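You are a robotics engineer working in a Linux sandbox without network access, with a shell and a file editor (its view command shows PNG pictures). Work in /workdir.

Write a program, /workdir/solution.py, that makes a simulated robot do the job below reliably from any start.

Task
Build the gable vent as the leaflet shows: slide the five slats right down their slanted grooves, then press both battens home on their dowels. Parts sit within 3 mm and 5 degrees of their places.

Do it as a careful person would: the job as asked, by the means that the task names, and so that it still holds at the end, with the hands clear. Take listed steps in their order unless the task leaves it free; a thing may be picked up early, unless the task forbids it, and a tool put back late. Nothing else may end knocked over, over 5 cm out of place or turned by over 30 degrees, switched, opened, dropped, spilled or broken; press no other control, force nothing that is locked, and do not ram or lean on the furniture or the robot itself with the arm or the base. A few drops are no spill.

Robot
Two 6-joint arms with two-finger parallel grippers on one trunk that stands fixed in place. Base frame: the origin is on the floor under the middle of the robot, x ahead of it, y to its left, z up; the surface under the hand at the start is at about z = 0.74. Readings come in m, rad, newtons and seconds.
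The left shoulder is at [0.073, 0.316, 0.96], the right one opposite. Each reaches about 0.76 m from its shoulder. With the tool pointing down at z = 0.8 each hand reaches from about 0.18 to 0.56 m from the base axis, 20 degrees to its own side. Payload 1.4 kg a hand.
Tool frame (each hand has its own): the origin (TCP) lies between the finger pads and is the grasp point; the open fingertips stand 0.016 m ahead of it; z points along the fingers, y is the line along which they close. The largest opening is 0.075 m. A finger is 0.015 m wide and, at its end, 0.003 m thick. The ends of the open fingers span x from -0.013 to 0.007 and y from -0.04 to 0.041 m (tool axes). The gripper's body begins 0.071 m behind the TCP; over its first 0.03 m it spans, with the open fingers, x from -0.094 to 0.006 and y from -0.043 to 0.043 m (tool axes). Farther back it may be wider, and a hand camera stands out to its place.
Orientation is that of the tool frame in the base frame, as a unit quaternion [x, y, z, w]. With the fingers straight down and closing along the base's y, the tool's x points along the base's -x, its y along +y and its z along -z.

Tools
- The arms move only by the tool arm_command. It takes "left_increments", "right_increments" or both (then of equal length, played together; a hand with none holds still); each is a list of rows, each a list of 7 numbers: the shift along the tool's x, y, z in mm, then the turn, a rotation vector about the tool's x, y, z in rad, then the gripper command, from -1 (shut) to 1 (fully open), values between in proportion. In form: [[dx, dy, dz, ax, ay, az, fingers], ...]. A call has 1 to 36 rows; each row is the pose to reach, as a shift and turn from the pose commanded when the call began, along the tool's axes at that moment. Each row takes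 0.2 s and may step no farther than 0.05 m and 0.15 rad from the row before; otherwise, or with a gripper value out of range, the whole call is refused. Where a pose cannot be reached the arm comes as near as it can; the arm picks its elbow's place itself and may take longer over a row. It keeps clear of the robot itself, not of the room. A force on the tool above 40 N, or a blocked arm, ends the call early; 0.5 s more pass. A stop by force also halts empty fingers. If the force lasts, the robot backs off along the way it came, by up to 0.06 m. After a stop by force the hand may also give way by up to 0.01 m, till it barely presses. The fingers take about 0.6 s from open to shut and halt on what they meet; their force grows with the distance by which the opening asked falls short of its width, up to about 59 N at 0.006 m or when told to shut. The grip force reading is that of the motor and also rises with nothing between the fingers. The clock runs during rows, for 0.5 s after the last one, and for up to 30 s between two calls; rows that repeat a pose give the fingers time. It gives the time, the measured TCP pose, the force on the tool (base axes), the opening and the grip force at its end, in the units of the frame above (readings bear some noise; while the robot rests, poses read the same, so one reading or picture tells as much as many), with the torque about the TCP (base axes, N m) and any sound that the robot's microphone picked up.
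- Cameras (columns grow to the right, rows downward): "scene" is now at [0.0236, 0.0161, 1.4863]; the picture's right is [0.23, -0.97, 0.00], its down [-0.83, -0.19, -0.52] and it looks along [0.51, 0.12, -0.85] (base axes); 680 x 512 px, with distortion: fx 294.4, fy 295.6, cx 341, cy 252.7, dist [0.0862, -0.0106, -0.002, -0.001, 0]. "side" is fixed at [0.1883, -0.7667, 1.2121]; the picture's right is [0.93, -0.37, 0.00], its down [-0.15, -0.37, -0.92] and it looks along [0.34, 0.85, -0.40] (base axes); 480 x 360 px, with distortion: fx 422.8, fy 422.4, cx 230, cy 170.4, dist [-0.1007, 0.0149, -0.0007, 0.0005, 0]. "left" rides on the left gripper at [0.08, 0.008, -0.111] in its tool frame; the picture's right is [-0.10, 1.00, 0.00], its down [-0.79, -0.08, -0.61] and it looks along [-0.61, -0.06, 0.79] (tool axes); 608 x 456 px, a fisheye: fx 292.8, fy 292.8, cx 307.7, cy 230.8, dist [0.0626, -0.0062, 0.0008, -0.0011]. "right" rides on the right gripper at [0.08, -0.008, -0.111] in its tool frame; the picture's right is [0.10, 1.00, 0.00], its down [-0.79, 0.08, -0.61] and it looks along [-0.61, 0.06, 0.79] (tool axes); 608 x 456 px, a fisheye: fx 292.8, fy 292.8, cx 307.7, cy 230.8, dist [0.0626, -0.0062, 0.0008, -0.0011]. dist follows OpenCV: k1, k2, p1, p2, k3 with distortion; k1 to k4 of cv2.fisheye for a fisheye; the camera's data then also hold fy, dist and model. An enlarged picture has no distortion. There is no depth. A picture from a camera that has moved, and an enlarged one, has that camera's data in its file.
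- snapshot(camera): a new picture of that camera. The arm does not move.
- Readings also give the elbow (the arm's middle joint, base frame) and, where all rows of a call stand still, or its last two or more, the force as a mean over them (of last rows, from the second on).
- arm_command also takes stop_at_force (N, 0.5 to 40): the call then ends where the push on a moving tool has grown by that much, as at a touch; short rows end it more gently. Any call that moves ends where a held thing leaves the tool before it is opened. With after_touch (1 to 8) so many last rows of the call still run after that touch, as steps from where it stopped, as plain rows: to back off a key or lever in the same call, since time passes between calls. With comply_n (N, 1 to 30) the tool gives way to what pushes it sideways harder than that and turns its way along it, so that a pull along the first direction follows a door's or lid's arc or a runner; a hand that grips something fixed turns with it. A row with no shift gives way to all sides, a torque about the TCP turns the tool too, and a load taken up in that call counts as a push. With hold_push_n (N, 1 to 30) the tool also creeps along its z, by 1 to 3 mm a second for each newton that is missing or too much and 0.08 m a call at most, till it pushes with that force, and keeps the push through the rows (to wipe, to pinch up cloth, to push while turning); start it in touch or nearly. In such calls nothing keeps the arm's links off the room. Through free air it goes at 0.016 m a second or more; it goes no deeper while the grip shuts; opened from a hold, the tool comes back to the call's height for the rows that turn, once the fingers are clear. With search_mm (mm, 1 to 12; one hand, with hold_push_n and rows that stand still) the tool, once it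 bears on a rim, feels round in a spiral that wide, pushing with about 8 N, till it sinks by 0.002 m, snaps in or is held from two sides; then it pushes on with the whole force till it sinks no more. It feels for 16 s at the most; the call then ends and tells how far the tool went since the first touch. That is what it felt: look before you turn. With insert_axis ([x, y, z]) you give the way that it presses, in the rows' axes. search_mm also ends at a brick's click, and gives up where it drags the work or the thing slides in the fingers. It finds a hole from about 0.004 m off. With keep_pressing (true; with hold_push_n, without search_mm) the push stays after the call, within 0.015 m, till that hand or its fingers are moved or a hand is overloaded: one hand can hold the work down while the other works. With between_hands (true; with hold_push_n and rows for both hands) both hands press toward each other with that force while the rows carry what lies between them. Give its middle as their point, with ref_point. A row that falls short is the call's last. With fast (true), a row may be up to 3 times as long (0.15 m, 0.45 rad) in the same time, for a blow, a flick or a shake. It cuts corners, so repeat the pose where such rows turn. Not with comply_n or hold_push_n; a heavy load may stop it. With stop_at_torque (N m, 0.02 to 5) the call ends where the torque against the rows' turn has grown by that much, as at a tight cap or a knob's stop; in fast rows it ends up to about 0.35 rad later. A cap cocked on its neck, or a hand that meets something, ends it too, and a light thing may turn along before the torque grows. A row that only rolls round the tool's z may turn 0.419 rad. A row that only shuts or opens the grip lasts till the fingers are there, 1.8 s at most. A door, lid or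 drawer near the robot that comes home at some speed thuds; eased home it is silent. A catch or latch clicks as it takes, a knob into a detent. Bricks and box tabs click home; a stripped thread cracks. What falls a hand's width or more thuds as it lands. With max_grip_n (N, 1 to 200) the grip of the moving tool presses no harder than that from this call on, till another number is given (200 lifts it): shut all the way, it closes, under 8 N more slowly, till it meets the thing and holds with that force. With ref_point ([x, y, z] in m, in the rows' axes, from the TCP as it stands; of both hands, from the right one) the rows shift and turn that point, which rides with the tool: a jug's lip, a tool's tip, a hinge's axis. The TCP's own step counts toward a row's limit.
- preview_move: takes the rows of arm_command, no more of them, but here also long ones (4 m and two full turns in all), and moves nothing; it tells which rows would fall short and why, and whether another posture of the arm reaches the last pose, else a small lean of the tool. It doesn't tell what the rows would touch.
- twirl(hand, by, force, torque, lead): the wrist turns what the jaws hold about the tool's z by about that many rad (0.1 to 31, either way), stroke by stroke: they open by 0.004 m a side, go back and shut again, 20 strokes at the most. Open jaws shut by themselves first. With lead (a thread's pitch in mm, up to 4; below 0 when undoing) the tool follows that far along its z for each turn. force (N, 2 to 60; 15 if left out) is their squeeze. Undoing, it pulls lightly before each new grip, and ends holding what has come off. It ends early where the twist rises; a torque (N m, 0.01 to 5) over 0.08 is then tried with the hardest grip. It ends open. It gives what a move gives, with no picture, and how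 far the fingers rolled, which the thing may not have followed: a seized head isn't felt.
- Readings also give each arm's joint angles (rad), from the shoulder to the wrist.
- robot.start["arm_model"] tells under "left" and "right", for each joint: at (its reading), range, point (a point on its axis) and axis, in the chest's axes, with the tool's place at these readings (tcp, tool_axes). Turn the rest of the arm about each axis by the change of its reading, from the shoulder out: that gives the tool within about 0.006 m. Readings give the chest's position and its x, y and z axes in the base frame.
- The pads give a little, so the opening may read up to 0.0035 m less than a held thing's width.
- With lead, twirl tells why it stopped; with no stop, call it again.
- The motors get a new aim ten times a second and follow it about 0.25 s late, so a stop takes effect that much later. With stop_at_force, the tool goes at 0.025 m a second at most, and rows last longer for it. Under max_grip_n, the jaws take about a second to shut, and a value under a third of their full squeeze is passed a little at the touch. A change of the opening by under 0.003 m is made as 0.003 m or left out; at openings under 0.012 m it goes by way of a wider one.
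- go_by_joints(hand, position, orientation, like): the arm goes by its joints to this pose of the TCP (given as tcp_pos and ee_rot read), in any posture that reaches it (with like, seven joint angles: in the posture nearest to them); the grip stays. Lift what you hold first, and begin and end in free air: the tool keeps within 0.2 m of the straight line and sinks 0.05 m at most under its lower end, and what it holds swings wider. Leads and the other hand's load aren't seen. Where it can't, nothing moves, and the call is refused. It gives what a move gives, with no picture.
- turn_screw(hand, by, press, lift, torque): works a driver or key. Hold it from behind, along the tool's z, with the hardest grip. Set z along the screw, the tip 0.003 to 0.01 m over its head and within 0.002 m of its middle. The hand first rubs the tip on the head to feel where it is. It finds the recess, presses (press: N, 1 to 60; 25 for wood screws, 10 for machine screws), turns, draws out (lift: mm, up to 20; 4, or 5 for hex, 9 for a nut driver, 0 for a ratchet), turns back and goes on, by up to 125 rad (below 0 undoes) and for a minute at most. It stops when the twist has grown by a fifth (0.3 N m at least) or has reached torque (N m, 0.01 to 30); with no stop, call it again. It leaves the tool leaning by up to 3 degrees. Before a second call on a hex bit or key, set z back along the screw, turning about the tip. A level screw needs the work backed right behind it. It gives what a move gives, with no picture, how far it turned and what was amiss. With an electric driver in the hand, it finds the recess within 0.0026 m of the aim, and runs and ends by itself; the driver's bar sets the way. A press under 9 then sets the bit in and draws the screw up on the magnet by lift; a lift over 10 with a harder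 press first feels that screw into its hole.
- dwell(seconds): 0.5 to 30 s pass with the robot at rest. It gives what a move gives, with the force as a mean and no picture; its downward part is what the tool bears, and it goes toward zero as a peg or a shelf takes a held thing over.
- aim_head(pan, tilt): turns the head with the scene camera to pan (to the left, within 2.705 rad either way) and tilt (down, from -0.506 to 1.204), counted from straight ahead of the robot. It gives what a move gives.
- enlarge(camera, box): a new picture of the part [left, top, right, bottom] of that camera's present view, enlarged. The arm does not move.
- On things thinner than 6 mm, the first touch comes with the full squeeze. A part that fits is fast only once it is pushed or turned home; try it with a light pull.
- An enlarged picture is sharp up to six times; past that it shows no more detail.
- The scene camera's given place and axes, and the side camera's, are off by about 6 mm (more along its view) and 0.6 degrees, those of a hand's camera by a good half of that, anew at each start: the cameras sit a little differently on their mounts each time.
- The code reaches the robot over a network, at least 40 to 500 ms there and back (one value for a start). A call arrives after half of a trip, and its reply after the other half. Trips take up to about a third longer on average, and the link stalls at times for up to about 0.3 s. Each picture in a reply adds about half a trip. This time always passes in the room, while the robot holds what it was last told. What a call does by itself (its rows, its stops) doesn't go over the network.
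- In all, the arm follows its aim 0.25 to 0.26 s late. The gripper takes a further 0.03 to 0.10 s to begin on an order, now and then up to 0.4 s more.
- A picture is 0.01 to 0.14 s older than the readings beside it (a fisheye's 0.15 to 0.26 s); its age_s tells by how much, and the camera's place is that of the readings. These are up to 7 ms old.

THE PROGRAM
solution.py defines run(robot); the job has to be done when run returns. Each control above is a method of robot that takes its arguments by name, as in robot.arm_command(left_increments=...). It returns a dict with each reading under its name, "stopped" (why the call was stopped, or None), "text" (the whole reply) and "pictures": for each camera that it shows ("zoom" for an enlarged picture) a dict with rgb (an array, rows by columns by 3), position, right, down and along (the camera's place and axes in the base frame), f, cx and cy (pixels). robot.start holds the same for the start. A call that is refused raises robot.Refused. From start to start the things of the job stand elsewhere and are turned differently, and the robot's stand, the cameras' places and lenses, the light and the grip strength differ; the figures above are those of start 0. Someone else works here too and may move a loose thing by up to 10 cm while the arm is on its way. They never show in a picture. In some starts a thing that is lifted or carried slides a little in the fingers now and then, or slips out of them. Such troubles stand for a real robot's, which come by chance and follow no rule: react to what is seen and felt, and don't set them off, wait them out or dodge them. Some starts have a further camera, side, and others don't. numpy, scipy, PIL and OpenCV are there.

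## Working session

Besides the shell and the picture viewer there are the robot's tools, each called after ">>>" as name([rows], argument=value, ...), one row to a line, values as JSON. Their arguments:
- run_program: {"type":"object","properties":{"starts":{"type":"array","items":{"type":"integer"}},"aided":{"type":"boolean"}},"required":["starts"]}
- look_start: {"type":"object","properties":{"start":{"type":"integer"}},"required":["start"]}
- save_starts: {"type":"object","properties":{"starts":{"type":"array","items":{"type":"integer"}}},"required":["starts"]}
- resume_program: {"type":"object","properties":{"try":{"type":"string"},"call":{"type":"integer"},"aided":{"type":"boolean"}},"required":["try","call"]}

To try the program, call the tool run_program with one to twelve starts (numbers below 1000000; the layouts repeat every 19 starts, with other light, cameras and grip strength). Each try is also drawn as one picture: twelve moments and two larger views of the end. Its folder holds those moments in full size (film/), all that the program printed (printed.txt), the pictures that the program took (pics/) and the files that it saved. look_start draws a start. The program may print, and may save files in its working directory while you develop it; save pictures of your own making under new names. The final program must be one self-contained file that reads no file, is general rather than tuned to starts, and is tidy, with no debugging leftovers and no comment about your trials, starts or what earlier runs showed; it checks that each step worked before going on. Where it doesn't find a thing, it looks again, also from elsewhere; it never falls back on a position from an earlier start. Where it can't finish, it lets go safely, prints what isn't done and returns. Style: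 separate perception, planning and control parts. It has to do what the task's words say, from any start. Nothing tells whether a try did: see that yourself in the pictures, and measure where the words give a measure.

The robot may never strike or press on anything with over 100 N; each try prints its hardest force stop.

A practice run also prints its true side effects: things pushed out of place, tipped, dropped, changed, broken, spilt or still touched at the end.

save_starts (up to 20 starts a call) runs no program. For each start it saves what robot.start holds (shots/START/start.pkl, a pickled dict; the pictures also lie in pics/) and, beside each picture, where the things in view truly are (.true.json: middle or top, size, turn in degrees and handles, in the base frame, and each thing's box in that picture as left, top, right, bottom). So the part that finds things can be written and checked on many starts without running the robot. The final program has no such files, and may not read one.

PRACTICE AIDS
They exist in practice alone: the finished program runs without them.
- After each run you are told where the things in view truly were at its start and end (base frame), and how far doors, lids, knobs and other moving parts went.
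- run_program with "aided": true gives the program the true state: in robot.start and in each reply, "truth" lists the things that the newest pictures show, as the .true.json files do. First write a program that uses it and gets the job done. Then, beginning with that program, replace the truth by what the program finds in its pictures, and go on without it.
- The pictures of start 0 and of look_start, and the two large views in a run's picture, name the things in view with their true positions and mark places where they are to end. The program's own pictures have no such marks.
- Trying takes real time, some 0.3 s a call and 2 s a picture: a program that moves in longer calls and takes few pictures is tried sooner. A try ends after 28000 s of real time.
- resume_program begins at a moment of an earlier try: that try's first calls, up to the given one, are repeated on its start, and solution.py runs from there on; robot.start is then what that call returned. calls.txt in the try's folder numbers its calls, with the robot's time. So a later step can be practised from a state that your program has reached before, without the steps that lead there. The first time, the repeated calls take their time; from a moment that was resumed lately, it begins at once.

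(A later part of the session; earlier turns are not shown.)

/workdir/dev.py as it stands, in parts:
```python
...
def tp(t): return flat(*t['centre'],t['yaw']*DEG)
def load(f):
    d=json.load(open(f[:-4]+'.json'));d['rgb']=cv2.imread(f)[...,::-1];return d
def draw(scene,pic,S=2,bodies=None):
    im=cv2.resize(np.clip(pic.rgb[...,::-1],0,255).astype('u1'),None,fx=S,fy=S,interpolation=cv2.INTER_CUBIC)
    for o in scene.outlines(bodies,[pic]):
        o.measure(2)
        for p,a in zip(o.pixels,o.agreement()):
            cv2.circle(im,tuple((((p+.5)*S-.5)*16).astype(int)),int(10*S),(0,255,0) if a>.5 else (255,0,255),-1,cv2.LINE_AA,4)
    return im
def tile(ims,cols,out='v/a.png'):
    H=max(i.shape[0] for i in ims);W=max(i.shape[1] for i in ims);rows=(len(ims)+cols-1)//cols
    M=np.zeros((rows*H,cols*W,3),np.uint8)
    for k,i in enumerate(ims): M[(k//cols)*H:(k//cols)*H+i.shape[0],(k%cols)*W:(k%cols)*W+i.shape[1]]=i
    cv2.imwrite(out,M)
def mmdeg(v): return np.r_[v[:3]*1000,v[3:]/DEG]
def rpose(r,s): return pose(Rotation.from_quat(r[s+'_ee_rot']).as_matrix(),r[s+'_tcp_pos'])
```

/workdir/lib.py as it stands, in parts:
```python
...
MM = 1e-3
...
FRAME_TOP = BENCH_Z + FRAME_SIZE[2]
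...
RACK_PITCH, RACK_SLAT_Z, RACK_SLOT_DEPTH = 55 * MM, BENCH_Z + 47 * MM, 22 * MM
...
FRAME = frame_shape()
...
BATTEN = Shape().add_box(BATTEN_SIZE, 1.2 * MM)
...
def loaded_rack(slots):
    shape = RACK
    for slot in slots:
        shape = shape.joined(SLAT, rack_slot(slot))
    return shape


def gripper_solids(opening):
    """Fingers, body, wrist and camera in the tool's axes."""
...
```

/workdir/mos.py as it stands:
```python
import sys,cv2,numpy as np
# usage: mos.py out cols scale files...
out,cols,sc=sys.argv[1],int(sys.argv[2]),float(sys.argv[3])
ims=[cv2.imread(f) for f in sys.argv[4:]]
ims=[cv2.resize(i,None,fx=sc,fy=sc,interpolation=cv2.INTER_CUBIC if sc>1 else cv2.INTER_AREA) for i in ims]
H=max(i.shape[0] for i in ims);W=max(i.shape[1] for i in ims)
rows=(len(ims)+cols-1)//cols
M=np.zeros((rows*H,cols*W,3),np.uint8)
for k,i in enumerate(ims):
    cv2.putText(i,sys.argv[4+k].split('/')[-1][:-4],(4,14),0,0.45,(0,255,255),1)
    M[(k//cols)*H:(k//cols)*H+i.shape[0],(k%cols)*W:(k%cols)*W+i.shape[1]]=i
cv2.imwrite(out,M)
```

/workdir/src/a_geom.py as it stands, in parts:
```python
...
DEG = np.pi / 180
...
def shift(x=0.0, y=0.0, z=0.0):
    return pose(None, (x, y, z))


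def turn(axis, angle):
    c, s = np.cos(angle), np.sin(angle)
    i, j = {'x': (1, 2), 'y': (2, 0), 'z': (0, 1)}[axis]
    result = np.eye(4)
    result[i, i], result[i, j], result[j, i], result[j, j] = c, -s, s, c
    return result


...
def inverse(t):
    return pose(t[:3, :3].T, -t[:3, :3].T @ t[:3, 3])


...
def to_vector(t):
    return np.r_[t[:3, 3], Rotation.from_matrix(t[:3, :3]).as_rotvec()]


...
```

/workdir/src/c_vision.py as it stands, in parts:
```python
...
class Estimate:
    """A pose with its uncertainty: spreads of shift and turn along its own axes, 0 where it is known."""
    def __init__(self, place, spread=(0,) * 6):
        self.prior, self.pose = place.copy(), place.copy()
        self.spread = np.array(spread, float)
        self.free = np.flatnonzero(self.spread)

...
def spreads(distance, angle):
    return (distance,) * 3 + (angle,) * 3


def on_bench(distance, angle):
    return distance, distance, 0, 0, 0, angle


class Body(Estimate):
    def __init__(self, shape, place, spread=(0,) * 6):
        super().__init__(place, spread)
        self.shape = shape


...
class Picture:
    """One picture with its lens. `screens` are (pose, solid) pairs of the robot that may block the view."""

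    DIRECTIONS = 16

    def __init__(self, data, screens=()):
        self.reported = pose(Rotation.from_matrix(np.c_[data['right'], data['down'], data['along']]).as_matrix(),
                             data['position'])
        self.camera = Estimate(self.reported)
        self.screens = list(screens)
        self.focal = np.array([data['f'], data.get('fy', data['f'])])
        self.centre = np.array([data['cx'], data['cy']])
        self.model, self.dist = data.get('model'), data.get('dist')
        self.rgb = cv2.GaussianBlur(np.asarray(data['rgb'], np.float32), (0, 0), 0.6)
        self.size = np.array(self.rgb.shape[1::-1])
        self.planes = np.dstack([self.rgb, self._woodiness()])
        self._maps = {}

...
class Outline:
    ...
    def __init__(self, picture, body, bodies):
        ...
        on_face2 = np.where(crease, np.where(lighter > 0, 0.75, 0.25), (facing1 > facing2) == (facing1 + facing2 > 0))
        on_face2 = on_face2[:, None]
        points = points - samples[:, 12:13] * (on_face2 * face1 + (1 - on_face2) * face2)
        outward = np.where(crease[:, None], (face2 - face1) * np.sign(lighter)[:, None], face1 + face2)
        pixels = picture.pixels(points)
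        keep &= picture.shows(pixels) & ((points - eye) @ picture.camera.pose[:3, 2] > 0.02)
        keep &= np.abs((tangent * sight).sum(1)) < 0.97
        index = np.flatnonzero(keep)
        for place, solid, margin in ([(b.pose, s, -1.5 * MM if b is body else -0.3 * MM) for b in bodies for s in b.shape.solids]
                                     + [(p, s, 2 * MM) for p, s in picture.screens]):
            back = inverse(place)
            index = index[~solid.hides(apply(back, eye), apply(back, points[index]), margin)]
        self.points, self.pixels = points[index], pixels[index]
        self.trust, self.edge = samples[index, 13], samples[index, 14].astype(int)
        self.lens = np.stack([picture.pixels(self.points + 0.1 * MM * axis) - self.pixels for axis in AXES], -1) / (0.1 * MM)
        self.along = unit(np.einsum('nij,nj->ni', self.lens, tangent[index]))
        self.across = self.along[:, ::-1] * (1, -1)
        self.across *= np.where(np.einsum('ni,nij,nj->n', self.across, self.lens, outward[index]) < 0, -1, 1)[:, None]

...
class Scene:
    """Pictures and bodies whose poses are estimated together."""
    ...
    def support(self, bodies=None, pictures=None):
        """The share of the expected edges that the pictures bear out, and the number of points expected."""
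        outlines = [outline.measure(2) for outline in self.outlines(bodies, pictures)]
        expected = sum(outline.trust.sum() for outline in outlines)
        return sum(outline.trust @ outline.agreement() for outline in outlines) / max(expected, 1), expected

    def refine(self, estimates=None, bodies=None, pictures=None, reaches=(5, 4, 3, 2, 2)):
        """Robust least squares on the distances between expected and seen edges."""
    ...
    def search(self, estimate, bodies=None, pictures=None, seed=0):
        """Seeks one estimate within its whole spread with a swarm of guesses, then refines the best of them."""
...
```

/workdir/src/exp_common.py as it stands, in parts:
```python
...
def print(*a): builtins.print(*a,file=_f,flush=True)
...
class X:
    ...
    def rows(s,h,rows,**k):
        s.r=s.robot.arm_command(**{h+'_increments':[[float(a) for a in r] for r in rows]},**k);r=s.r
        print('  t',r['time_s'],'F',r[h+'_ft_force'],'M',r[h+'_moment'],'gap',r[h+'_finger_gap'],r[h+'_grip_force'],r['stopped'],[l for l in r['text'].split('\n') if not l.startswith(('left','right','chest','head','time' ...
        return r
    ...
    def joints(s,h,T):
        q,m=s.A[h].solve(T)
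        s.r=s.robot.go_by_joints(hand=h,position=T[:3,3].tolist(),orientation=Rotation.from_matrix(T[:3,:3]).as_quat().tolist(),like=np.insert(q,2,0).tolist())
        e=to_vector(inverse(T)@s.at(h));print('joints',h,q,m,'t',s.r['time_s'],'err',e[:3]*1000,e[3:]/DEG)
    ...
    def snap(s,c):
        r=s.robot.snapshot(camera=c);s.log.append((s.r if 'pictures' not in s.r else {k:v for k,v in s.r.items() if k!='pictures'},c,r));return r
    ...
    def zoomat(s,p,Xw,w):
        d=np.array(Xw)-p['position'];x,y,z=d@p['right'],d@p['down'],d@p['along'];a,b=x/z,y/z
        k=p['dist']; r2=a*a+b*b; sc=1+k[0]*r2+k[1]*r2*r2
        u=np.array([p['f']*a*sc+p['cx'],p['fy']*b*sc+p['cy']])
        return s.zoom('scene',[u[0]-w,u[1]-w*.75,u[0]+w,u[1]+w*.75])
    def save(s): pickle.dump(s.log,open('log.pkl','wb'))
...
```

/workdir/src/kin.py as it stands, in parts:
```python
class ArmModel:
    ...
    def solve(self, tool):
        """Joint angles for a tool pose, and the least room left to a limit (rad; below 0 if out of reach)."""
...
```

```bash
cd /workdir; ls start0/pics shots/3 shots/3/pics; python3 mos.py v/a.png 2 1.3 start0/pics/000_scene.png start0/pics/000_right.png start0/pics/000_left.png start0/pics/000_side.png; python3 - <<'E'
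import pickle,json
d=pickle.load(open('shots/0/start.pkl','rb'))
print(d.keys()); print(d['text'][:1500]); print(d['arm_model']['left']); print({k:{a:b for a,b in v.items() if a!='rgb'} for k,v in d['pictures'].items()})
print(json.load(open('shots/0/pics/000_scene.true.json')))
E
ls runs
```

```text
shots/3:
pics
start.pkl

shots/3/pics:
000_left.json
000_left.png
000_left.true.json
000_right.json
000_right.png
000_right.true.json
000_scene.json
000_scene.png
000_scene.true.json
000_side.json
000_side.png
000_side.true.json

start0/pics:
000_left.json
000_left.png
000_right.json
000_right.png
000_scene.json
000_scene.png
000_side.json
000_side.png
dict_keys(['stopped', 'text', 'time_s', 'left_tcp_pos', 'left_ee_rot', 'left_ft_force', 'left_moment', 'left_finger_gap', 'left_grip_force', 'left_joint angles', 'left_elbow', 'right_tcp_pos', 'right_ee_rot', 'right_ft_force', 'right_moment', 'right_finger_gap', 'right_grip_force', 'right_joint angles', 'right_elbow', 'chest position', 'chest axes', 'head pan, tilt', 'pictures', 'arm_model'])
time_s: 0.0
left_tcp_pos: [0.1948, 0.5249, 0.9763]
left_ee_rot: [0.001, 1.0, 0.005, -0.004]
left_ft_force: [-0.4, 0.5, -0.1]
left_moment: [0.01, 0.0, 0.0]
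left_finger_gap: 0.075
left_grip_force: 0.1
left_joint angles: [-0.894, 0.054, 0.0, 1.785, 1.299, 1.583, -0.894]
left_elbow: [0.0818, 0.3271, 1.224]
right_tcp_pos: [0.2741, 0.0102, 0.978]
right_ee_rot: [-0.002, 1.0, 0.001, 0.005]
right_ft_force: [-1.1, -0.4, 0.4]
right_moment: [0.0, 0.0, 0.01]
right_finger_gap: 0.075
right_grip_force: 0.1
right_joint angles: [0.88, 0.52, 0.0, 1.173, 1.44, 1.578, 0.876]
right_elbow: [0.156, -0.1828, 1.1891]
chest position: [0.0001, -0.0002, 0.96]
chest axes: [[1.0, -0.0002, 0.0], [0.0002, 1.0, 0.0], [0.0, 0.0, 1.0]]
head pan, tilt: [0.229, 1.021]
{'at': [-0.89291, 0.05393, 0.0, 1.78617, 1.29835, 1.58249, -0.89378], 'range': [[-2.58309, 3.01942], [-1.53589, 2.05949], [0.0, 0.0], [0.03491, 3.05433], [-1.53589, 1.53589], [0.03491, 3.10669], [-2.05949, 2.05949]], 'point': [[0.06, 0.3, -0.0409], [0.0726, 0.3156, 0.0], [0.0726, 0.3156, 0.0], [0.0815, 0.3267, 0.2636], [0.2396, 0.5231, 0.2563], [0.2645, 0.554, 0.1824], [0.2395, 0.5236, 0.147]], 'axis': [[0.0, 0.0, -1.0], [-0.7789, 0.6271, 0.0], [0.0, 0.0, 0.0], [-0.7789, 0.6271, 0.0], [-0.7789, 0.6271, 0.0], [0.6271, 0.7789, 0.0032], [0.0071, -0.0098, 0.9999]], 'slides': [False, False, False, False, False, False, False], 'tcp': [0.1946, 0.5249, 0.0163], 'tool_axes': [[-1.0, 0.0008, 0.0071], [0.0009, 1.0, 0.0097], [-0.0071, 0.0098, -0.9999]]}
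{'scene': {'position': array([0.0236, 0.0161, 1.4863]), 'right': array([ 0.226 , -0.9741,  0.    ]), 'down': array([-0.8305, -0.1927, -0.5227]), 'along': array([ 0.5092,  0.1181, -0.8525]), 'f': 294.4, 'cx': 341.0, 'cy': 252.7, 'fy': 295.6, 'dist': array([ 0.0862, -0.0106, -0.002 , -0.001 ,  0.    ]), 'model': 'radial', 'age_s': 0.037}, 'right': {'position': array([0.1924, 0.0015, 1.0875]), 'right': array([-0.1009,  0.9949,  0.0017]), 'down': array([0.781 , 0.0782, 0.6196]), 'along': array([ 0.6163,  0.0639, -0.785 ]), 'f': 292.8, 'cx': 307.7, 'cy': 230.8, 'fy': 292.8, 'dist': array([ 0.0626, -0.0062,  0.0008, -0.0011]), 'model': 'fisheye', 'age_s': 0.194}, 'left': {'position': array([0.114 , 0.532 , 1.0881]), 'right': array([0.0984, 0.9951, 0.0093]), 'down': array([ 0.7917, -0.084 ,  0.6051]), 'along': array([ 0.6029, -0.0522, -0.7961]), 'f': 292.8, 'cx': 307.7, 'cy': 230.8, 'fy': 292.8, 'dist': array([ 0.0626, -0.0062,  0.0008, -0.0011]), 'model': 'fisheye', 'age_s': 0.173}, 'side': {'position': array([ 0.1883, -0.7667,  1.2121]), 'right': array([ 0.9296, -0.3685,  0.    ]), 'down': array([-0.1477, -0.3727, -0.9161]), 'along': array([ 0.3376,  0.8516, -0.4009]), 'f': 422.8, 'cx': 230.0, 'cy': 170.4, 'fy': 422.4, 'dist': array([-0.1007,  0.0149, -0.0007,  0.0005,  0.    ]), 'model': 'radial', 'age_s': 0.093}}
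{'time_s': 0.0, 'things': [{'name': 'vent frame', 'centre': [0.522, 0.093, 0.779], 'size': [0.254, 0.305, 0.078], 'yaw': -77.0, 'tilt': 0, 'foot_top_z': [0.74, 0.818], 'box': [302, 187, 393, 287]}, {'name': 'cedar slat', 'centre': [0.367, 0.411, 0.787], 'size': [0.228, 0.01, 0.07], 'yaw': -75.0, 'tilt': 0, 'foot_top_z': [0.752, 0.822], 'box': [175, 245, 270, 264]}, {'name': 'cedar slat', 'centre': [0.42, 0.426, 0.787], 'size': [0.228, 0.01, 0.07], 'yaw': -75.0, 'tilt': 0, 'foot_top_z': [0.752, 0.822], 'box': [179, 228, 271, 248]}, {'name': 'cedar slat', 'centre': [0.473, 0.44, 0.787], 'size': [0.228, 0.01, 0.07], 'yaw': -75.0, 'tilt': 0, 'foot_top_z': [0.752, 0.822], 'box': [184, 212, 273, 232]}, {'name': 'cedar slat', 'centre': [0.526, 0.455, 0.787], 'size': [0.228, 0.01, 0.07], 'yaw': -75.0, 'tilt': 0, 'foot_top_z': [0.752, 0.822], 'box': [188, 198, 274, 216]}, {'name': 'cedar slat', 'centre': [0.579, 0.47, 0.787], 'size': [0.228, 0.01, 0.07], 'yaw': -75.0, 'tilt': 0, 'foot_top_z': [0.752, 0.822], 'box': [192, 183, 275, 203]}, {'name': 'cedar batten', 'centre': [0.575, -0.129, 0.748], 'size': [0.032, 0.305, 0.016], 'yaw': -80.0, 'tilt': 0, 'foot_top_z': [0.74, 0.756], 'box': [419, 227, 438, 286]}, {'name': 'cedar batten', 'centre': [0.543, -0.273, 0.748], 'size': [0.032, 0.305, 0.016], 'yaw': 78.0, 'tilt': 0, 'foot_top_z': [0.74, 0.756], 'box': [457, 263, 479, 305]}, {'name': 'slat rack', 'centre': [0.473, 0.44, 0.757], 'size': [0.169, 0.27, 0.034], 'yaw': -75.0, 'tilt': 0, 'foot_top_z': [0.74, 0.774], 'box': [192, 197, 264, 272]}]}
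002_start5
003_start16
003_start17
004_start17
005_start5
006_start5
007_start5
008_start6
```

View /workdir/v/a.png

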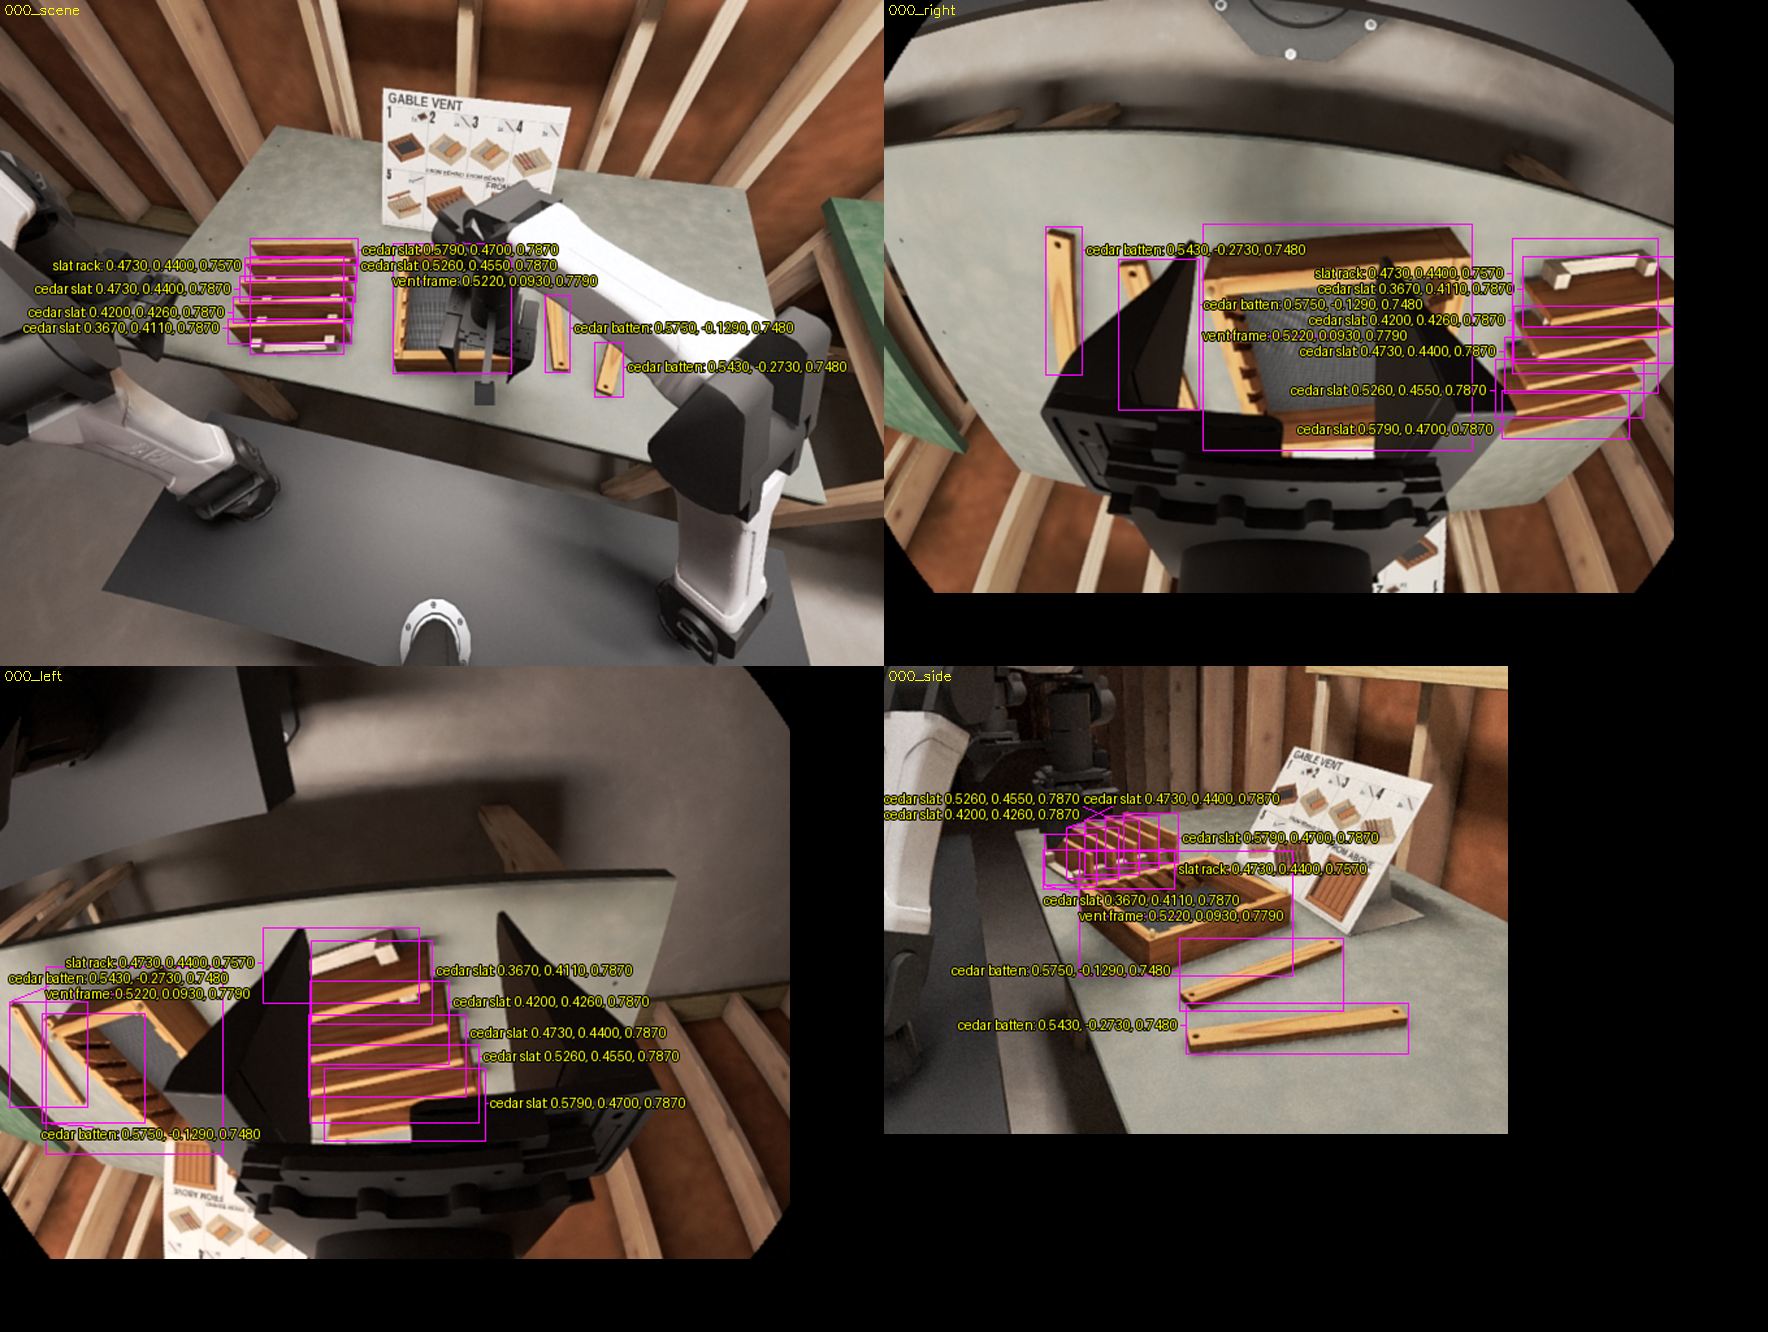

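```bash
cd /workdir; cat > src/exp5.py <<'E'
def run(robot):
    x=X(robot)
    D=turn('y',np.pi)
    for h,s in(('left',1),('right',-1)):
        x.joints(h,shift(.22,s*.5,1.0)@D)
    x.r=robot.aim_head(pan=0.0,tilt=1.0)
    r=x.snap('scene');p=r['pictures']['scene']
    for y in(.36,0,-.36): x.zoomat(p,(.52,y,.77),95)
    x.save()
E
cat src/a_geom.py src/kin.py src/exp_common.py src/exp5.py > solution.py
```

```text
(no output)
```

>>> run_program(starts=[0,8,14], aided=true)

```text
start 0: the program ran to its end; ended at 5 s after 7 calls; force stops 0; side effects: none; picture: runs/011_start0/film.png
truly, at the start (base frame, m): vent frame middle [0.522, 0.093, 0.779], turned -77.0 degrees; cedar slat middle [0.367, 0.411, 0.787], turned -75.0 degrees; cedar slat middle [0.42, 0.426, 0.787], turned -75.0 degrees; cedar slat middle [0.473, 0.44, 0.787], turned -75.0 degrees; cedar slat middle [0.526, 0.455, 0.787], turned -75.0 degrees; cedar slat middle [0.579, 0.47, 0.787], turned -75.0 degrees; cedar batten middle [0.575, -0.129, 0.748], turned -80.0 degrees; cedar batten middle [0.543, -0.273, 0.748], turned 78.0 degrees; slat rack middle [0.473, 0.44, 0.757], turned -75.0 degrees
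truly, at the end (base frame, m): vent frame middle [0.522, 0.093, 0.779], turned -77.0 degrees; cedar slat middle [0.367, 0.411, 0.787], turned -75.0 degrees; cedar slat middle [0.42, 0.426, 0.787], turned -75.0 degrees; cedar slat middle [0.473, 0.44, 0.787], turned -75.0 degrees; cedar slat middle [0.526, 0.455, 0.787], turned -75.0 degrees; cedar slat middle [0.579, 0.47, 0.787], turned -75.0 degrees; cedar batten middle [0.575, -0.129, 0.748], turned -80.0 degrees; cedar batten middle [0.543, -0.273, 0.748], turned 78.0 degrees; slat rack middle [0.473, 0.44, 0.757], turned -75.0 degrees

start 8: the program ran to its end; ended at 5 s after 7 calls; force stops 0; side effects: none; picture: runs/011_start8/film.png
truly, at the start (base frame, m): vent frame middle [0.576, -0.021, 0.779], turned 6.0 degrees; cedar slat middle [0.407, 0.311, 0.787], turned -72.0 degrees; cedar slat middle [0.459, 0.328, 0.787], turned -72.0 degrees; cedar slat middle [0.511, 0.345, 0.787], turned -72.0 degrees; cedar slat middle [0.564, 0.363, 0.787], turned -72.0 degrees; cedar slat middle [0.616, 0.38, 0.787], turned -72.0 degrees; cedar batten middle [0.5, -0.251, 0.748], turned -88.0 degrees; cedar batten middle [0.523, -0.323, 0.748], turned 95.0 degrees; slat rack middle [0.511, 0.345, 0.757], turned -72.0 degrees
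truly, at the end (base frame, m): vent frame middle [0.576, -0.021, 0.779], turned 6.0 degrees; cedar slat middle [0.407, 0.311, 0.787], turned -72.0 degrees; cedar slat middle [0.459, 0.328, 0.787], turned -72.0 degrees; cedar slat middle [0.511, 0.345, 0.787], turned -72.0 degrees; cedar slat middle [0.564, 0.363, 0.787], turned -72.0 degrees; cedar slat middle [0.616, 0.38, 0.787], turned -72.0 degrees; cedar batten middle [0.5, -0.251, 0.748], turned -88.0 degrees; cedar batten middle [0.523, -0.323, 0.748], turned 95.0 degrees; slat rack middle [0.511, 0.345, 0.757], turned -72.0 degrees

start 14: the program ran to its end; ended at 5 s after 7 calls; force stops 0; side effects: none; picture: runs/011_start14/film.png
truly, at the start (base frame, m): vent frame middle [0.512, 0.085, 0.779], turned -88.0 degrees; cedar slat middle [0.36, 0.353, 0.787], turned -75.0 degrees; cedar slat middle [0.414, 0.367, 0.787], turned -75.0 degrees; cedar slat middle [0.467, 0.382, 0.787], turned -75.0 degrees; cedar slat middle [0.52, 0.396, 0.787], turned -75.0 degrees; cedar slat middle [0.573, 0.411, 0.787], turned -75.0 degrees; cedar batten middle [0.553, -0.124, 0.748], turned 85.0 degrees; cedar batten middle [0.49, -0.307, 0.748], turned 101.0 degrees; slat rack middle [0.467, 0.382, 0.757], turned -75.0 degrees
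truly, at the end (base frame, m): vent frame middle [0.512, 0.085, 0.779], turned -88.0 degrees; cedar slat middle [0.36, 0.353, 0.787], turned -75.0 degrees; cedar slat middle [0.414, 0.367, 0.787], turned -75.0 degrees; cedar slat middle [0.467, 0.382, 0.787], turned -75.0 degrees; cedar slat middle [0.52, 0.396, 0.787], turned -75.0 degrees; cedar slat middle [0.573, 0.411, 0.787], turned -75.0 degrees; cedar batten middle [0.553, -0.124, 0.748], turned 85.0 degrees; cedar batten middle [0.49, -0.307, 0.748], turned 101.0 degrees; slat rack middle [0.467, 0.382, 0.757], turned -75.0 degrees
```

```bash
cd /workdir; ls runs runs/*start8/pics; cat runs/*start8/out.txt; python3 mos.py v/a.png 2 1 runs/009_start8/pics/00[4-9]*.png; cat runs/009_start8/pics/005*.json
```

```text
runs:
002_start5
003_start16
003_start17
004_start17
005_start5
006_start5
007_start5
008_start6
011_start0
011_start14
011_start8

runs/011_start8/pics:
000_left.json
000_left.png
000_right.json
000_right.png
000_scene.json
000_scene.png
000_side.json
000_side.png
004_scene.json
004_scene.png
005_zoom.json
005_zoom.png
006_zoom.json
006_zoom.png
007_zoom.json
007_zoom.png
joints left [-0.775  0.053  1.692  1.397  1.571 -0.775] 0.13915324019038589 t 0.9 err [-0.4  0.4  2.3] [-0.229  0.573 -0.115]
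joints right [-0.776  0.053  1.692  1.397  1.571 -0.776] 0.13912374594221943 t 2.7 err [-1.7 -2.8  0.1] [0.802 0.115 0.115][ WARN:0@0.008] global loadsave.cpp:275 findDecoder imread_('runs/009_start8/pics/00[4-9]*.png'): can't open/read file: check file path/integrity
Traceback (most recent call last):
  File "/workdir/mos.py", line 5, in <module>
    ims=[cv2.resize(i,None,fx=sc,fy=sc,interpolation=cv2.INTER_CUBIC if sc>1 else cv2.INTER_AREA) for i in ims]
         ~~~~~~~~~~^^^^^^^^^^^^^^^^^^^^^^^^^^^^^^^^^^^^^^^^^^^^^^^^^^^^^^^^^^^^^^^^^^^^^^^^^^^^^^
cv2.error: OpenCV(4.12.0) /io/opencv/modules/imgproc/src/resize.cpp:4208: error: (-215:Assertion failed) !ssize.empty() in function 'resize'

cat: 'runs/009_start8/pics/005*.json': No such file or directory
```

```bash
cd /workdir; python3 mos.py v/a.png 2 1 runs/011_start8/pics/00[4-9]*.png; cat runs/011_start8/pics/005_zoom.json;  cat runs/011_start8/pics/004_scene.json
```

```text
{"position": [0.0267, 0.0, 1.4877], "right": [0.0004, -1.0, 0.0], "down": [-0.8423, -0.0004, -0.539], "along": [0.539, 0.0002, -0.8423], "f": 1164.7, "cx": 812.5, "cy": 296.0, "age_s": 0.117}{"position": [0.0267, 0.0, 1.4877], "right": [0.0005, -1.0, 0.0], "down": [-0.8423, -0.0004, -0.539], "along": [0.539, 0.0003, -0.8423], "f": 321.2, "cx": 341.0, "cy": 252.7, "fy": 322.5, "dist": [0.0862, -0.0106, -0.002, -0.001, 0], "model": "radial", "age_s": 0.132}
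```

View /workdir/v/a.png

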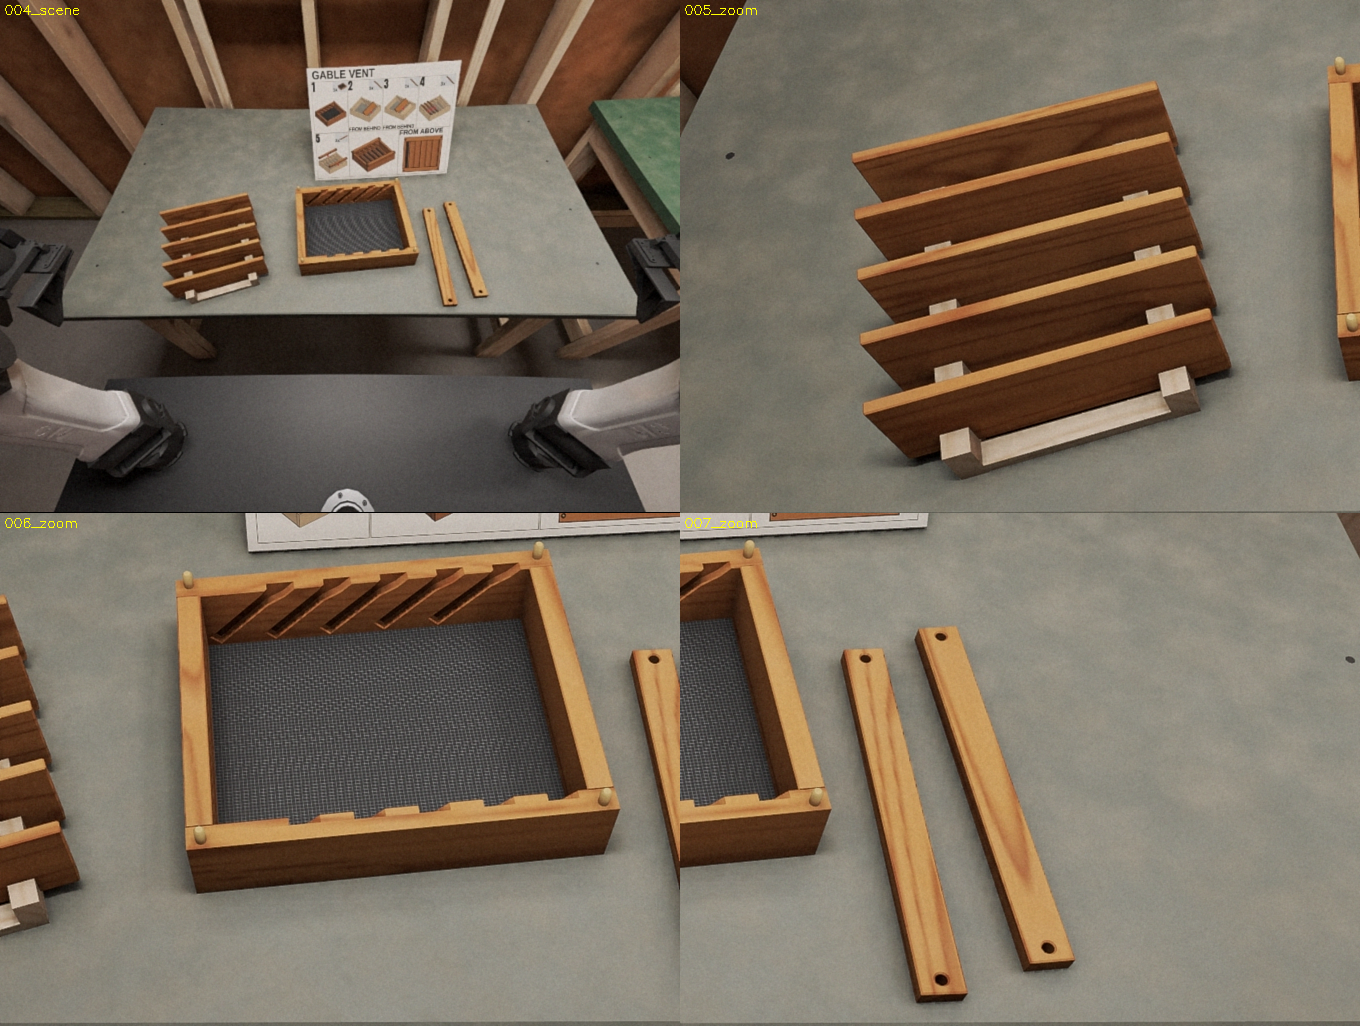

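```bash
cd /workdir; cat > src/exp6.py <<'E'
def run(robot):
    x=X(robot);rng=np.random.default_rng(1)
    D=turn('y',np.pi)
    for h,s in(('left',1),('right',-1)):
        x.joints(h,shift(.22,s*.5,1.0)@D)
    x.r=robot.aim_head(pan=0.0,tilt=1.0)
    r=x.snap('scene');p=r['pictures']['scene']
    for y in(.42,0,-.42): x.zoomat(p,(.52,y,.77),100)
    for h,s in(('left',1),('right',-1)):
        n=0
        while n<14:
            P=np.array([rng.uniform(.33,.55),rng.uniform(-.1,.4) if s>0 else rng.uniform(-.35,.15),rng.uniform(.89,.95)])
            T=shift(*P)@turn('y',-rng.uniform(0,45)*DEG)@turn('x',rng.uniform(-15,15)*DEG)@turn('z',rng.uniform(-110,110)*DEG)@D
            q,m=x.A[h].solve(T)
            if m<.15: continue
            cam=T@shift(.08,0,-.111);d=T[:3,:3]@[-.61,0,.79]
            if d[2]>-.3: continue
            hit=cam[:3,3]+d*(cam[2,3]-.78)/-d[2]
            if not(.35<hit[0]<.7 and -.3<hit[1]<.45) or cam[2,3]<.92: continue
            try: x.joints(h,T)
            except Exception as e: print(e);continue
            n+=1
            x.r=robot.dwell(seconds=.5);x.snap(h)
            if n in(3,8):
                for v in([8,0,0],[-8,0,0],[0,8,0],[0,-8,0],[0,0,-8],[0,0,8]):
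                    x.rows(h,[[*v,0,0,0,1]]);x.snap(h)
        x.joints(h,shift(.22,s*.5,1.0)@D)
    x.save()
E
cat src/a_geom.py src/kin.py src/exp_common.py src/exp6.py > solution.py
```

```text
(no output)
```

>>> run_program(starts=[1,3,28], aided=true)

```text
start 1: the program ran to its end; ended at 111 s after 141 calls; force stops 0; side effects: none; picture: runs/012_start1/film.png
truly, at the start (base frame, m): vent frame middle [0.495, -0.068, 0.779], turned -82.0 degrees; cedar slat middle [0.443, 0.23, 0.787], turned -68.0 degrees; cedar slat middle [0.494, 0.251, 0.787], turned -68.0 degrees; cedar slat middle [0.545, 0.272, 0.787], turned -68.0 degrees; cedar slat middle [0.596, 0.293, 0.787], turned -68.0 degrees; cedar slat middle [0.647, 0.314, 0.787], turned -68.0 degrees; cedar batten middle [0.503, -0.286, 0.748], turned 81.0 degrees; cedar batten middle [0.498, -0.423, 0.748], turned -79.0 degrees; slat rack middle [0.545, 0.272, 0.757], turned -68.0 degrees
truly, at the end (base frame, m): vent frame middle [0.495, -0.068, 0.779], turned -82.0 degrees; cedar slat middle [0.443, 0.23, 0.787], turned -68.0 degrees; cedar slat middle [0.494, 0.251, 0.787], turned -68.0 degrees; cedar slat middle [0.545, 0.272, 0.787], turned -68.0 degrees; cedar slat middle [0.596, 0.293, 0.787], turned -68.0 degrees; cedar slat middle [0.647, 0.314, 0.787], turned -68.0 degrees; cedar batten middle [0.503, -0.286, 0.748], turned 81.0 degrees; cedar batten middle [0.498, -0.423, 0.748], turned -79.0 degrees

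start 3: the program ran to its end; ended at 119 s after 141 calls; force stops 0; side effects: none; picture: runs/012_start3/film.png
truly, at the start (base frame, m): vent frame middle [0.499, 0.03, 0.779], turned -11.0 degrees; cedar slat middle [0.397, 0.428, 0.787], turned -112.0 degrees; cedar slat middle [0.448, 0.407, 0.787], turned -112.0 degrees; cedar slat middle [0.499, 0.386, 0.787], turned -112.0 degrees; cedar slat middle [0.55, 0.366, 0.787], turned -112.0 degrees; cedar slat middle [0.601, 0.345, 0.787], turned -112.0 degrees; cedar batten middle [0.45, -0.203, 0.748], turned -92.0 degrees; cedar batten middle [0.495, -0.277, 0.748], turned -92.0 degrees; slat rack middle [0.499, 0.386, 0.757], turned -112.0 degrees
truly, at the end (base frame, m): vent frame middle [0.551, 0.017, 0.779], turned -10.0 degrees; cedar slat middle [0.397, 0.428, 0.787], turned -112.0 degrees; cedar slat middle [0.448, 0.407, 0.787], turned -112.0 degrees; cedar slat middle [0.499, 0.386, 0.787], turned -112.0 degrees; cedar slat middle [0.55, 0.366, 0.787], turned -112.0 degrees; cedar slat middle [0.601, 0.345, 0.787], turned -112.0 degrees; cedar batten middle [0.45, -0.203, 0.748], turned -92.0 degrees; cedar batten middle [0.495, -0.277, 0.748], turned -92.0 degrees; slat rack middle [0.499, 0.386, 0.757], turned -112.0 degrees

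start 28: the program ran to its end; ended at 166 s after 141 calls; force stops 0; side effects: none; picture: runs/012_start28/film.png
truly, at the start (base frame, m): vent frame middle [0.554, -0.067, 0.779], turned -68.0 degrees; cedar slat middle [0.413, 0.25, 0.787], turned -89.0 degrees; cedar slat middle [0.468, 0.25, 0.787], turned -89.0 degrees; cedar slat middle [0.523, 0.251, 0.787], turned -89.0 degrees; cedar slat middle [0.578, 0.252, 0.787], turned -89.0 degrees; cedar slat middle [0.633, 0.252, 0.787], turned -89.0 degrees; cedar batten middle [0.56, -0.3, 0.748], turned -82.0 degrees; cedar batten middle [0.52, -0.463, 0.748], turned -84.0 degrees; slat rack middle [0.523, 0.251, 0.757], turned -89.0 degrees
truly, at the end (base frame, m): vent frame middle [0.554, -0.067, 0.779], turned -68.0 degrees; cedar slat middle [0.413, 0.25, 0.787], turned -89.0 degrees; cedar slat middle [0.468, 0.25, 0.787], turned -89.0 degrees; cedar slat middle [0.523, 0.251, 0.787], turned -89.0 degrees; cedar slat middle [0.578, 0.252, 0.787], turned -89.0 degrees; cedar slat middle [0.633, 0.252, 0.787], turned -89.0 degrees; cedar batten middle [0.56, -0.3, 0.748], turned -82.0 degrees; cedar batten middle [0.52, -0.463, 0.748], turned -84.0 degrees
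```

```bash
cd /workdir; ls runs; grep joints runs/*start3/out.txt | head -20
```

```text
002_start5
003_start16
003_start17
004_start17
005_start5
006_start5
007_start5
008_start6
011_start0
011_start14
011_start8
012_start1
012_start28
012_start3
joints left [-0.776  0.054  1.69   1.398  1.571 -0.776] 0.13826543318111617 t 0.9 err [0.7 0.3 1.9] [0.115 0.344 0.115]
joints right [-0.775  0.053  1.691  1.398  1.571 -0.775] 0.1383253566649214 t 2.8 err [-0.8 -4.5  0.3] [ 1.146  0.115 -0.115]
joints left [-0.032  0.139  1.967  0.685  1.368 -0.403] 0.8506358259112143 t 6.8 err [-2.581  1.161 -2.335] [-0.404 -0.544  0.266]
joints left [-0.078  0.623  1.304  1.012  1.377  1.727] 0.33244131283543843 t 9.9 err [ 1.543 -0.23  -1.302] [0.026 0.206 0.116]
joints left [0.359 0.125 1.93  1.067 1.657 1.713] 0.346020887714227 t 12.8 err [ 1.363 -0.319  1.363] [-0.269  0.41  -0.205]
joints left [0.579 0.524 1.347 0.933 1.79  1.514] 0.5454869980578079 t 22.6 err [ 0.183 -0.513 -1.395] [ 0.014  0.234 -0.418]
joints left [-0.327 -0.221  2.374  0.442  1.228  0.879] 0.6806226034152951 t 25.7 err [-0.833 -0.567  0.896] [-0.372 -0.048 -0.106]
joints left [ 0.044  0.63   1.223  1.101  1.72  -1.064] 0.43456306630846053 t 28.9 err [-0.074  0.101 -1.706] [-0.145 -0.462  0.03 ]
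joints left [ 0.287  0.659  1.128  1.102  1.668 -0.889] 0.433806533346363 t 31.4 err [-2.639 -1.295 -1.44 ] [-0.198  0.015  0.4  ]
joints left [-0.008  0.378  1.55   0.926  1.541 -0.516] 0.6095902768068677 t 34.0 err [0.225 1.816 1.396] [-0.215  0.137 -0.042]
joints left [0.74  0.446 1.563 0.883 1.663 1.011] 0.6524785573038938 t 44.2 err [ 1.051 -1.393 -2.138] [ 0.249 -0.025  0.139]
joints left [ 0.431  0.434  1.682  0.616  1.589 -1.012] 0.9203195011277037 t 47.3 err [ 0.849 -0.155  0.55 ] [ 0.252  0.346 -0.229]
joints left [ 0.175  0.049  2.225  0.273  1.683 -1.202] 0.8296839197613424 t 50.0 err [-0.741 -0.654  1.849] [ 0.348 -0.105  0.146]
joints left [0.001 0.31  1.743 0.846 1.516 1.694] 0.36564135306906853 t 53.5 err [ 1.046  0.038 -0.548] [-0.049 -0.005  0.493]
joints left [-0.202  0.091  1.91   0.85   1.588 -0.65 ] 0.6858849826747246 t 56.7 err [-1.892 -0.949  0.977] [ 0.186 -0.072  0.078]
joints left [ 0.596  0.465  1.664  0.83   1.991 -0.218] 0.7055623145785515 t 59.6 err [-1.405 -1.197 -2.1  ] [ 0.328 -0.587  0.205]
joints left [-0.776  0.054  1.69   1.398  1.571 -0.776] 0.13826543318111617 t 63.0 err [-0.4  1.2  1.2] [-0.115  0.344 -0.229]
joints right [0.791 0.793 1.057 1.088 1.866 0.861] 0.42430109752844947 t 64.9 err [ 2.825  2.948 -3.404] [-0.352 -0.137 -0.418]
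joints right [ 0.184  0.01   2.035  0.77   1.475 -0.228] 0.7658240329376038 t 68.0 err [0.136 0.739 0.837] [ 0.162  0.555 -0.127]
joints right [ 0.517 -0.179  2.318  0.695  1.945 -1.236] 0.7365961686202036 t 70.8 err [0.534 1.445 0.253] [-0.76  -0.128  0.211]
```

```bash
cd /workdir; python3 - <<'E'
s=open('src/c_vision.py').read()
s=s.replace('''    """One picture with its lens. `screens` are (pose, solid) pairs of the robot that may block the view."""''','''    """One picture with its lens. Parts of the robot may block the view: `screens` are (pose, solid) pairs
    in the base frame, `riders` are such pairs in the axes of the camera."""''')
s=s.replace("def __init__(self, data, screens=()):","def __init__(self, data, screens=(), riders=()):")
s=s.replace("self.screens = list(screens)","self.screens, self.riders = list(screens), list(riders)")
s=s.replace('''        for place, solid, margin in ([(b.pose, s, -1.5 * MM if b is body else -0.3 * MM) for b in bodies for s in b.shape.solids]
                                     + [(p, s, 2 * MM) for p, s in picture.screens]):
''','''        blockers = [(b.pose, s, -1.5 * MM if b is body else -0.3 * MM) for b in bodies for s in b.shape.solids]
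        blockers += [(p, s, 4 * MM) for p, s in picture.screens]
        blockers += [(picture.camera.pose @ p, s, 2 * MM) for p, s in picture.riders]
        for place, solid, margin in blockers:
''')
open('src/c_vision.py','w').write(s)
E
cat > t2.py <<'E'
from dev import *
import sys
def bodies_of(T):
    F=tp([t for t in T if t['name']=='vent frame'][0]);F[2,3]=FRAME_TOP
    K=tp([t for t in T if t['name']=='slat rack'][0]);K[2,3]=RACK_SLAT_Z
    return [Body(FRAME,F,on_bench(.0005,.4*DEG)),Body(loaded_rack(range(5)),K,on_bench(.0005,.4*DEG))]+[Body(BATTEN,tp(t),on_bench(.0005,.4*DEG)) for t in T if 'batten' in t['name']]
for run in ('012_start1','012_start3','012_start28'):
    log=pickle.load(open(f'runs/{run}/log.pkl','rb'))
    T0=log[0][2]['truth'];out=[];ims=[]
    bodies=bodies_of(T0);ps=[Picture(l[2]['pictures']['zoom']) for l in log[1:4]]
    cam=Estimate(ps[0].reported,spreads(.006,.6*DEG))
    for p in ps:p.camera=cam
    sc=Scene(ps,bodies);sc.search(cam);sc.refine();print(run,'scene',sc.support(),mmdeg(to_vector(inverse(cam.prior)@cam.pose)),[mmdeg(to_vector(inverse(b.prior)@b.pose))[[0,1,5]] for b in bodies])
    pics=[];rs=[]
    for r,c,rep in log[4:]:
        f=[t for t in rep['truth'] if t['name']=='vent frame']
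        if f and np.linalg.norm(np.array(f[0]['centre'][:2])-bodies[0].prior[:2,3])>.005:
            F=tp(f[0]);F[2,3]=FRAME_TOP;bodies=[Body(FRAME,F,on_bench(.0005,.4*DEG))]+bodies[1:];print('moved at',len(pics))
        tool=rpose(r,c);p=Picture(rep['pictures'][c]);mount=inverse(tool)@p.reported
        p.riders=[(inverse(mount),x) for x in gripper_solids(.075)];p.camera=Estimate(p.reported,spreads(.008,2.5*DEG))
        sc=Scene([p],bodies);sc.search(p.camera);sc.refine([p.camera]);sup=sc.support()
        out.append(dict(side=c,q=np.delete(r[c+'_joint angles'],2),tool=tool,reported=p.reported,cam=p.camera.pose,doubt=p.camera.doubt,sup=sup,F=r[c+'_ft_force']))
        if run=='012_start1':print(c,np.array(sup),mmdeg(to_vector(inverse(p.reported)@p.camera.pose)),mmdeg(p.camera.doubt))
        if len(out) in (1,2,10,30): ims.append(draw(sc,p,1.3))
        pics.append(1)
    pickle.dump(out,open(f'v/{run}.pkl','wb'))
tile(ims,2)
E
python3 t2.py
```

```text
Traceback (most recent call last):
  File "/workdir/t2.py", line 10, in <module>
    bodies=bodies_of(T0);ps=[Picture(l[2]['pictures']['zoom']) for l in log[1:4]]
  File "/workdir/t2.py", line 5, in bodies_of
    K=tp([t for t in T if t['name']=='slat rack'][0]);K[2,3]=RACK_SLAT_Z
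         ~~~~~~~~~~~~~~~~~~~~~~~~~~~~~~~~~~~~~~~~^^^
IndexError: list index out of range
```

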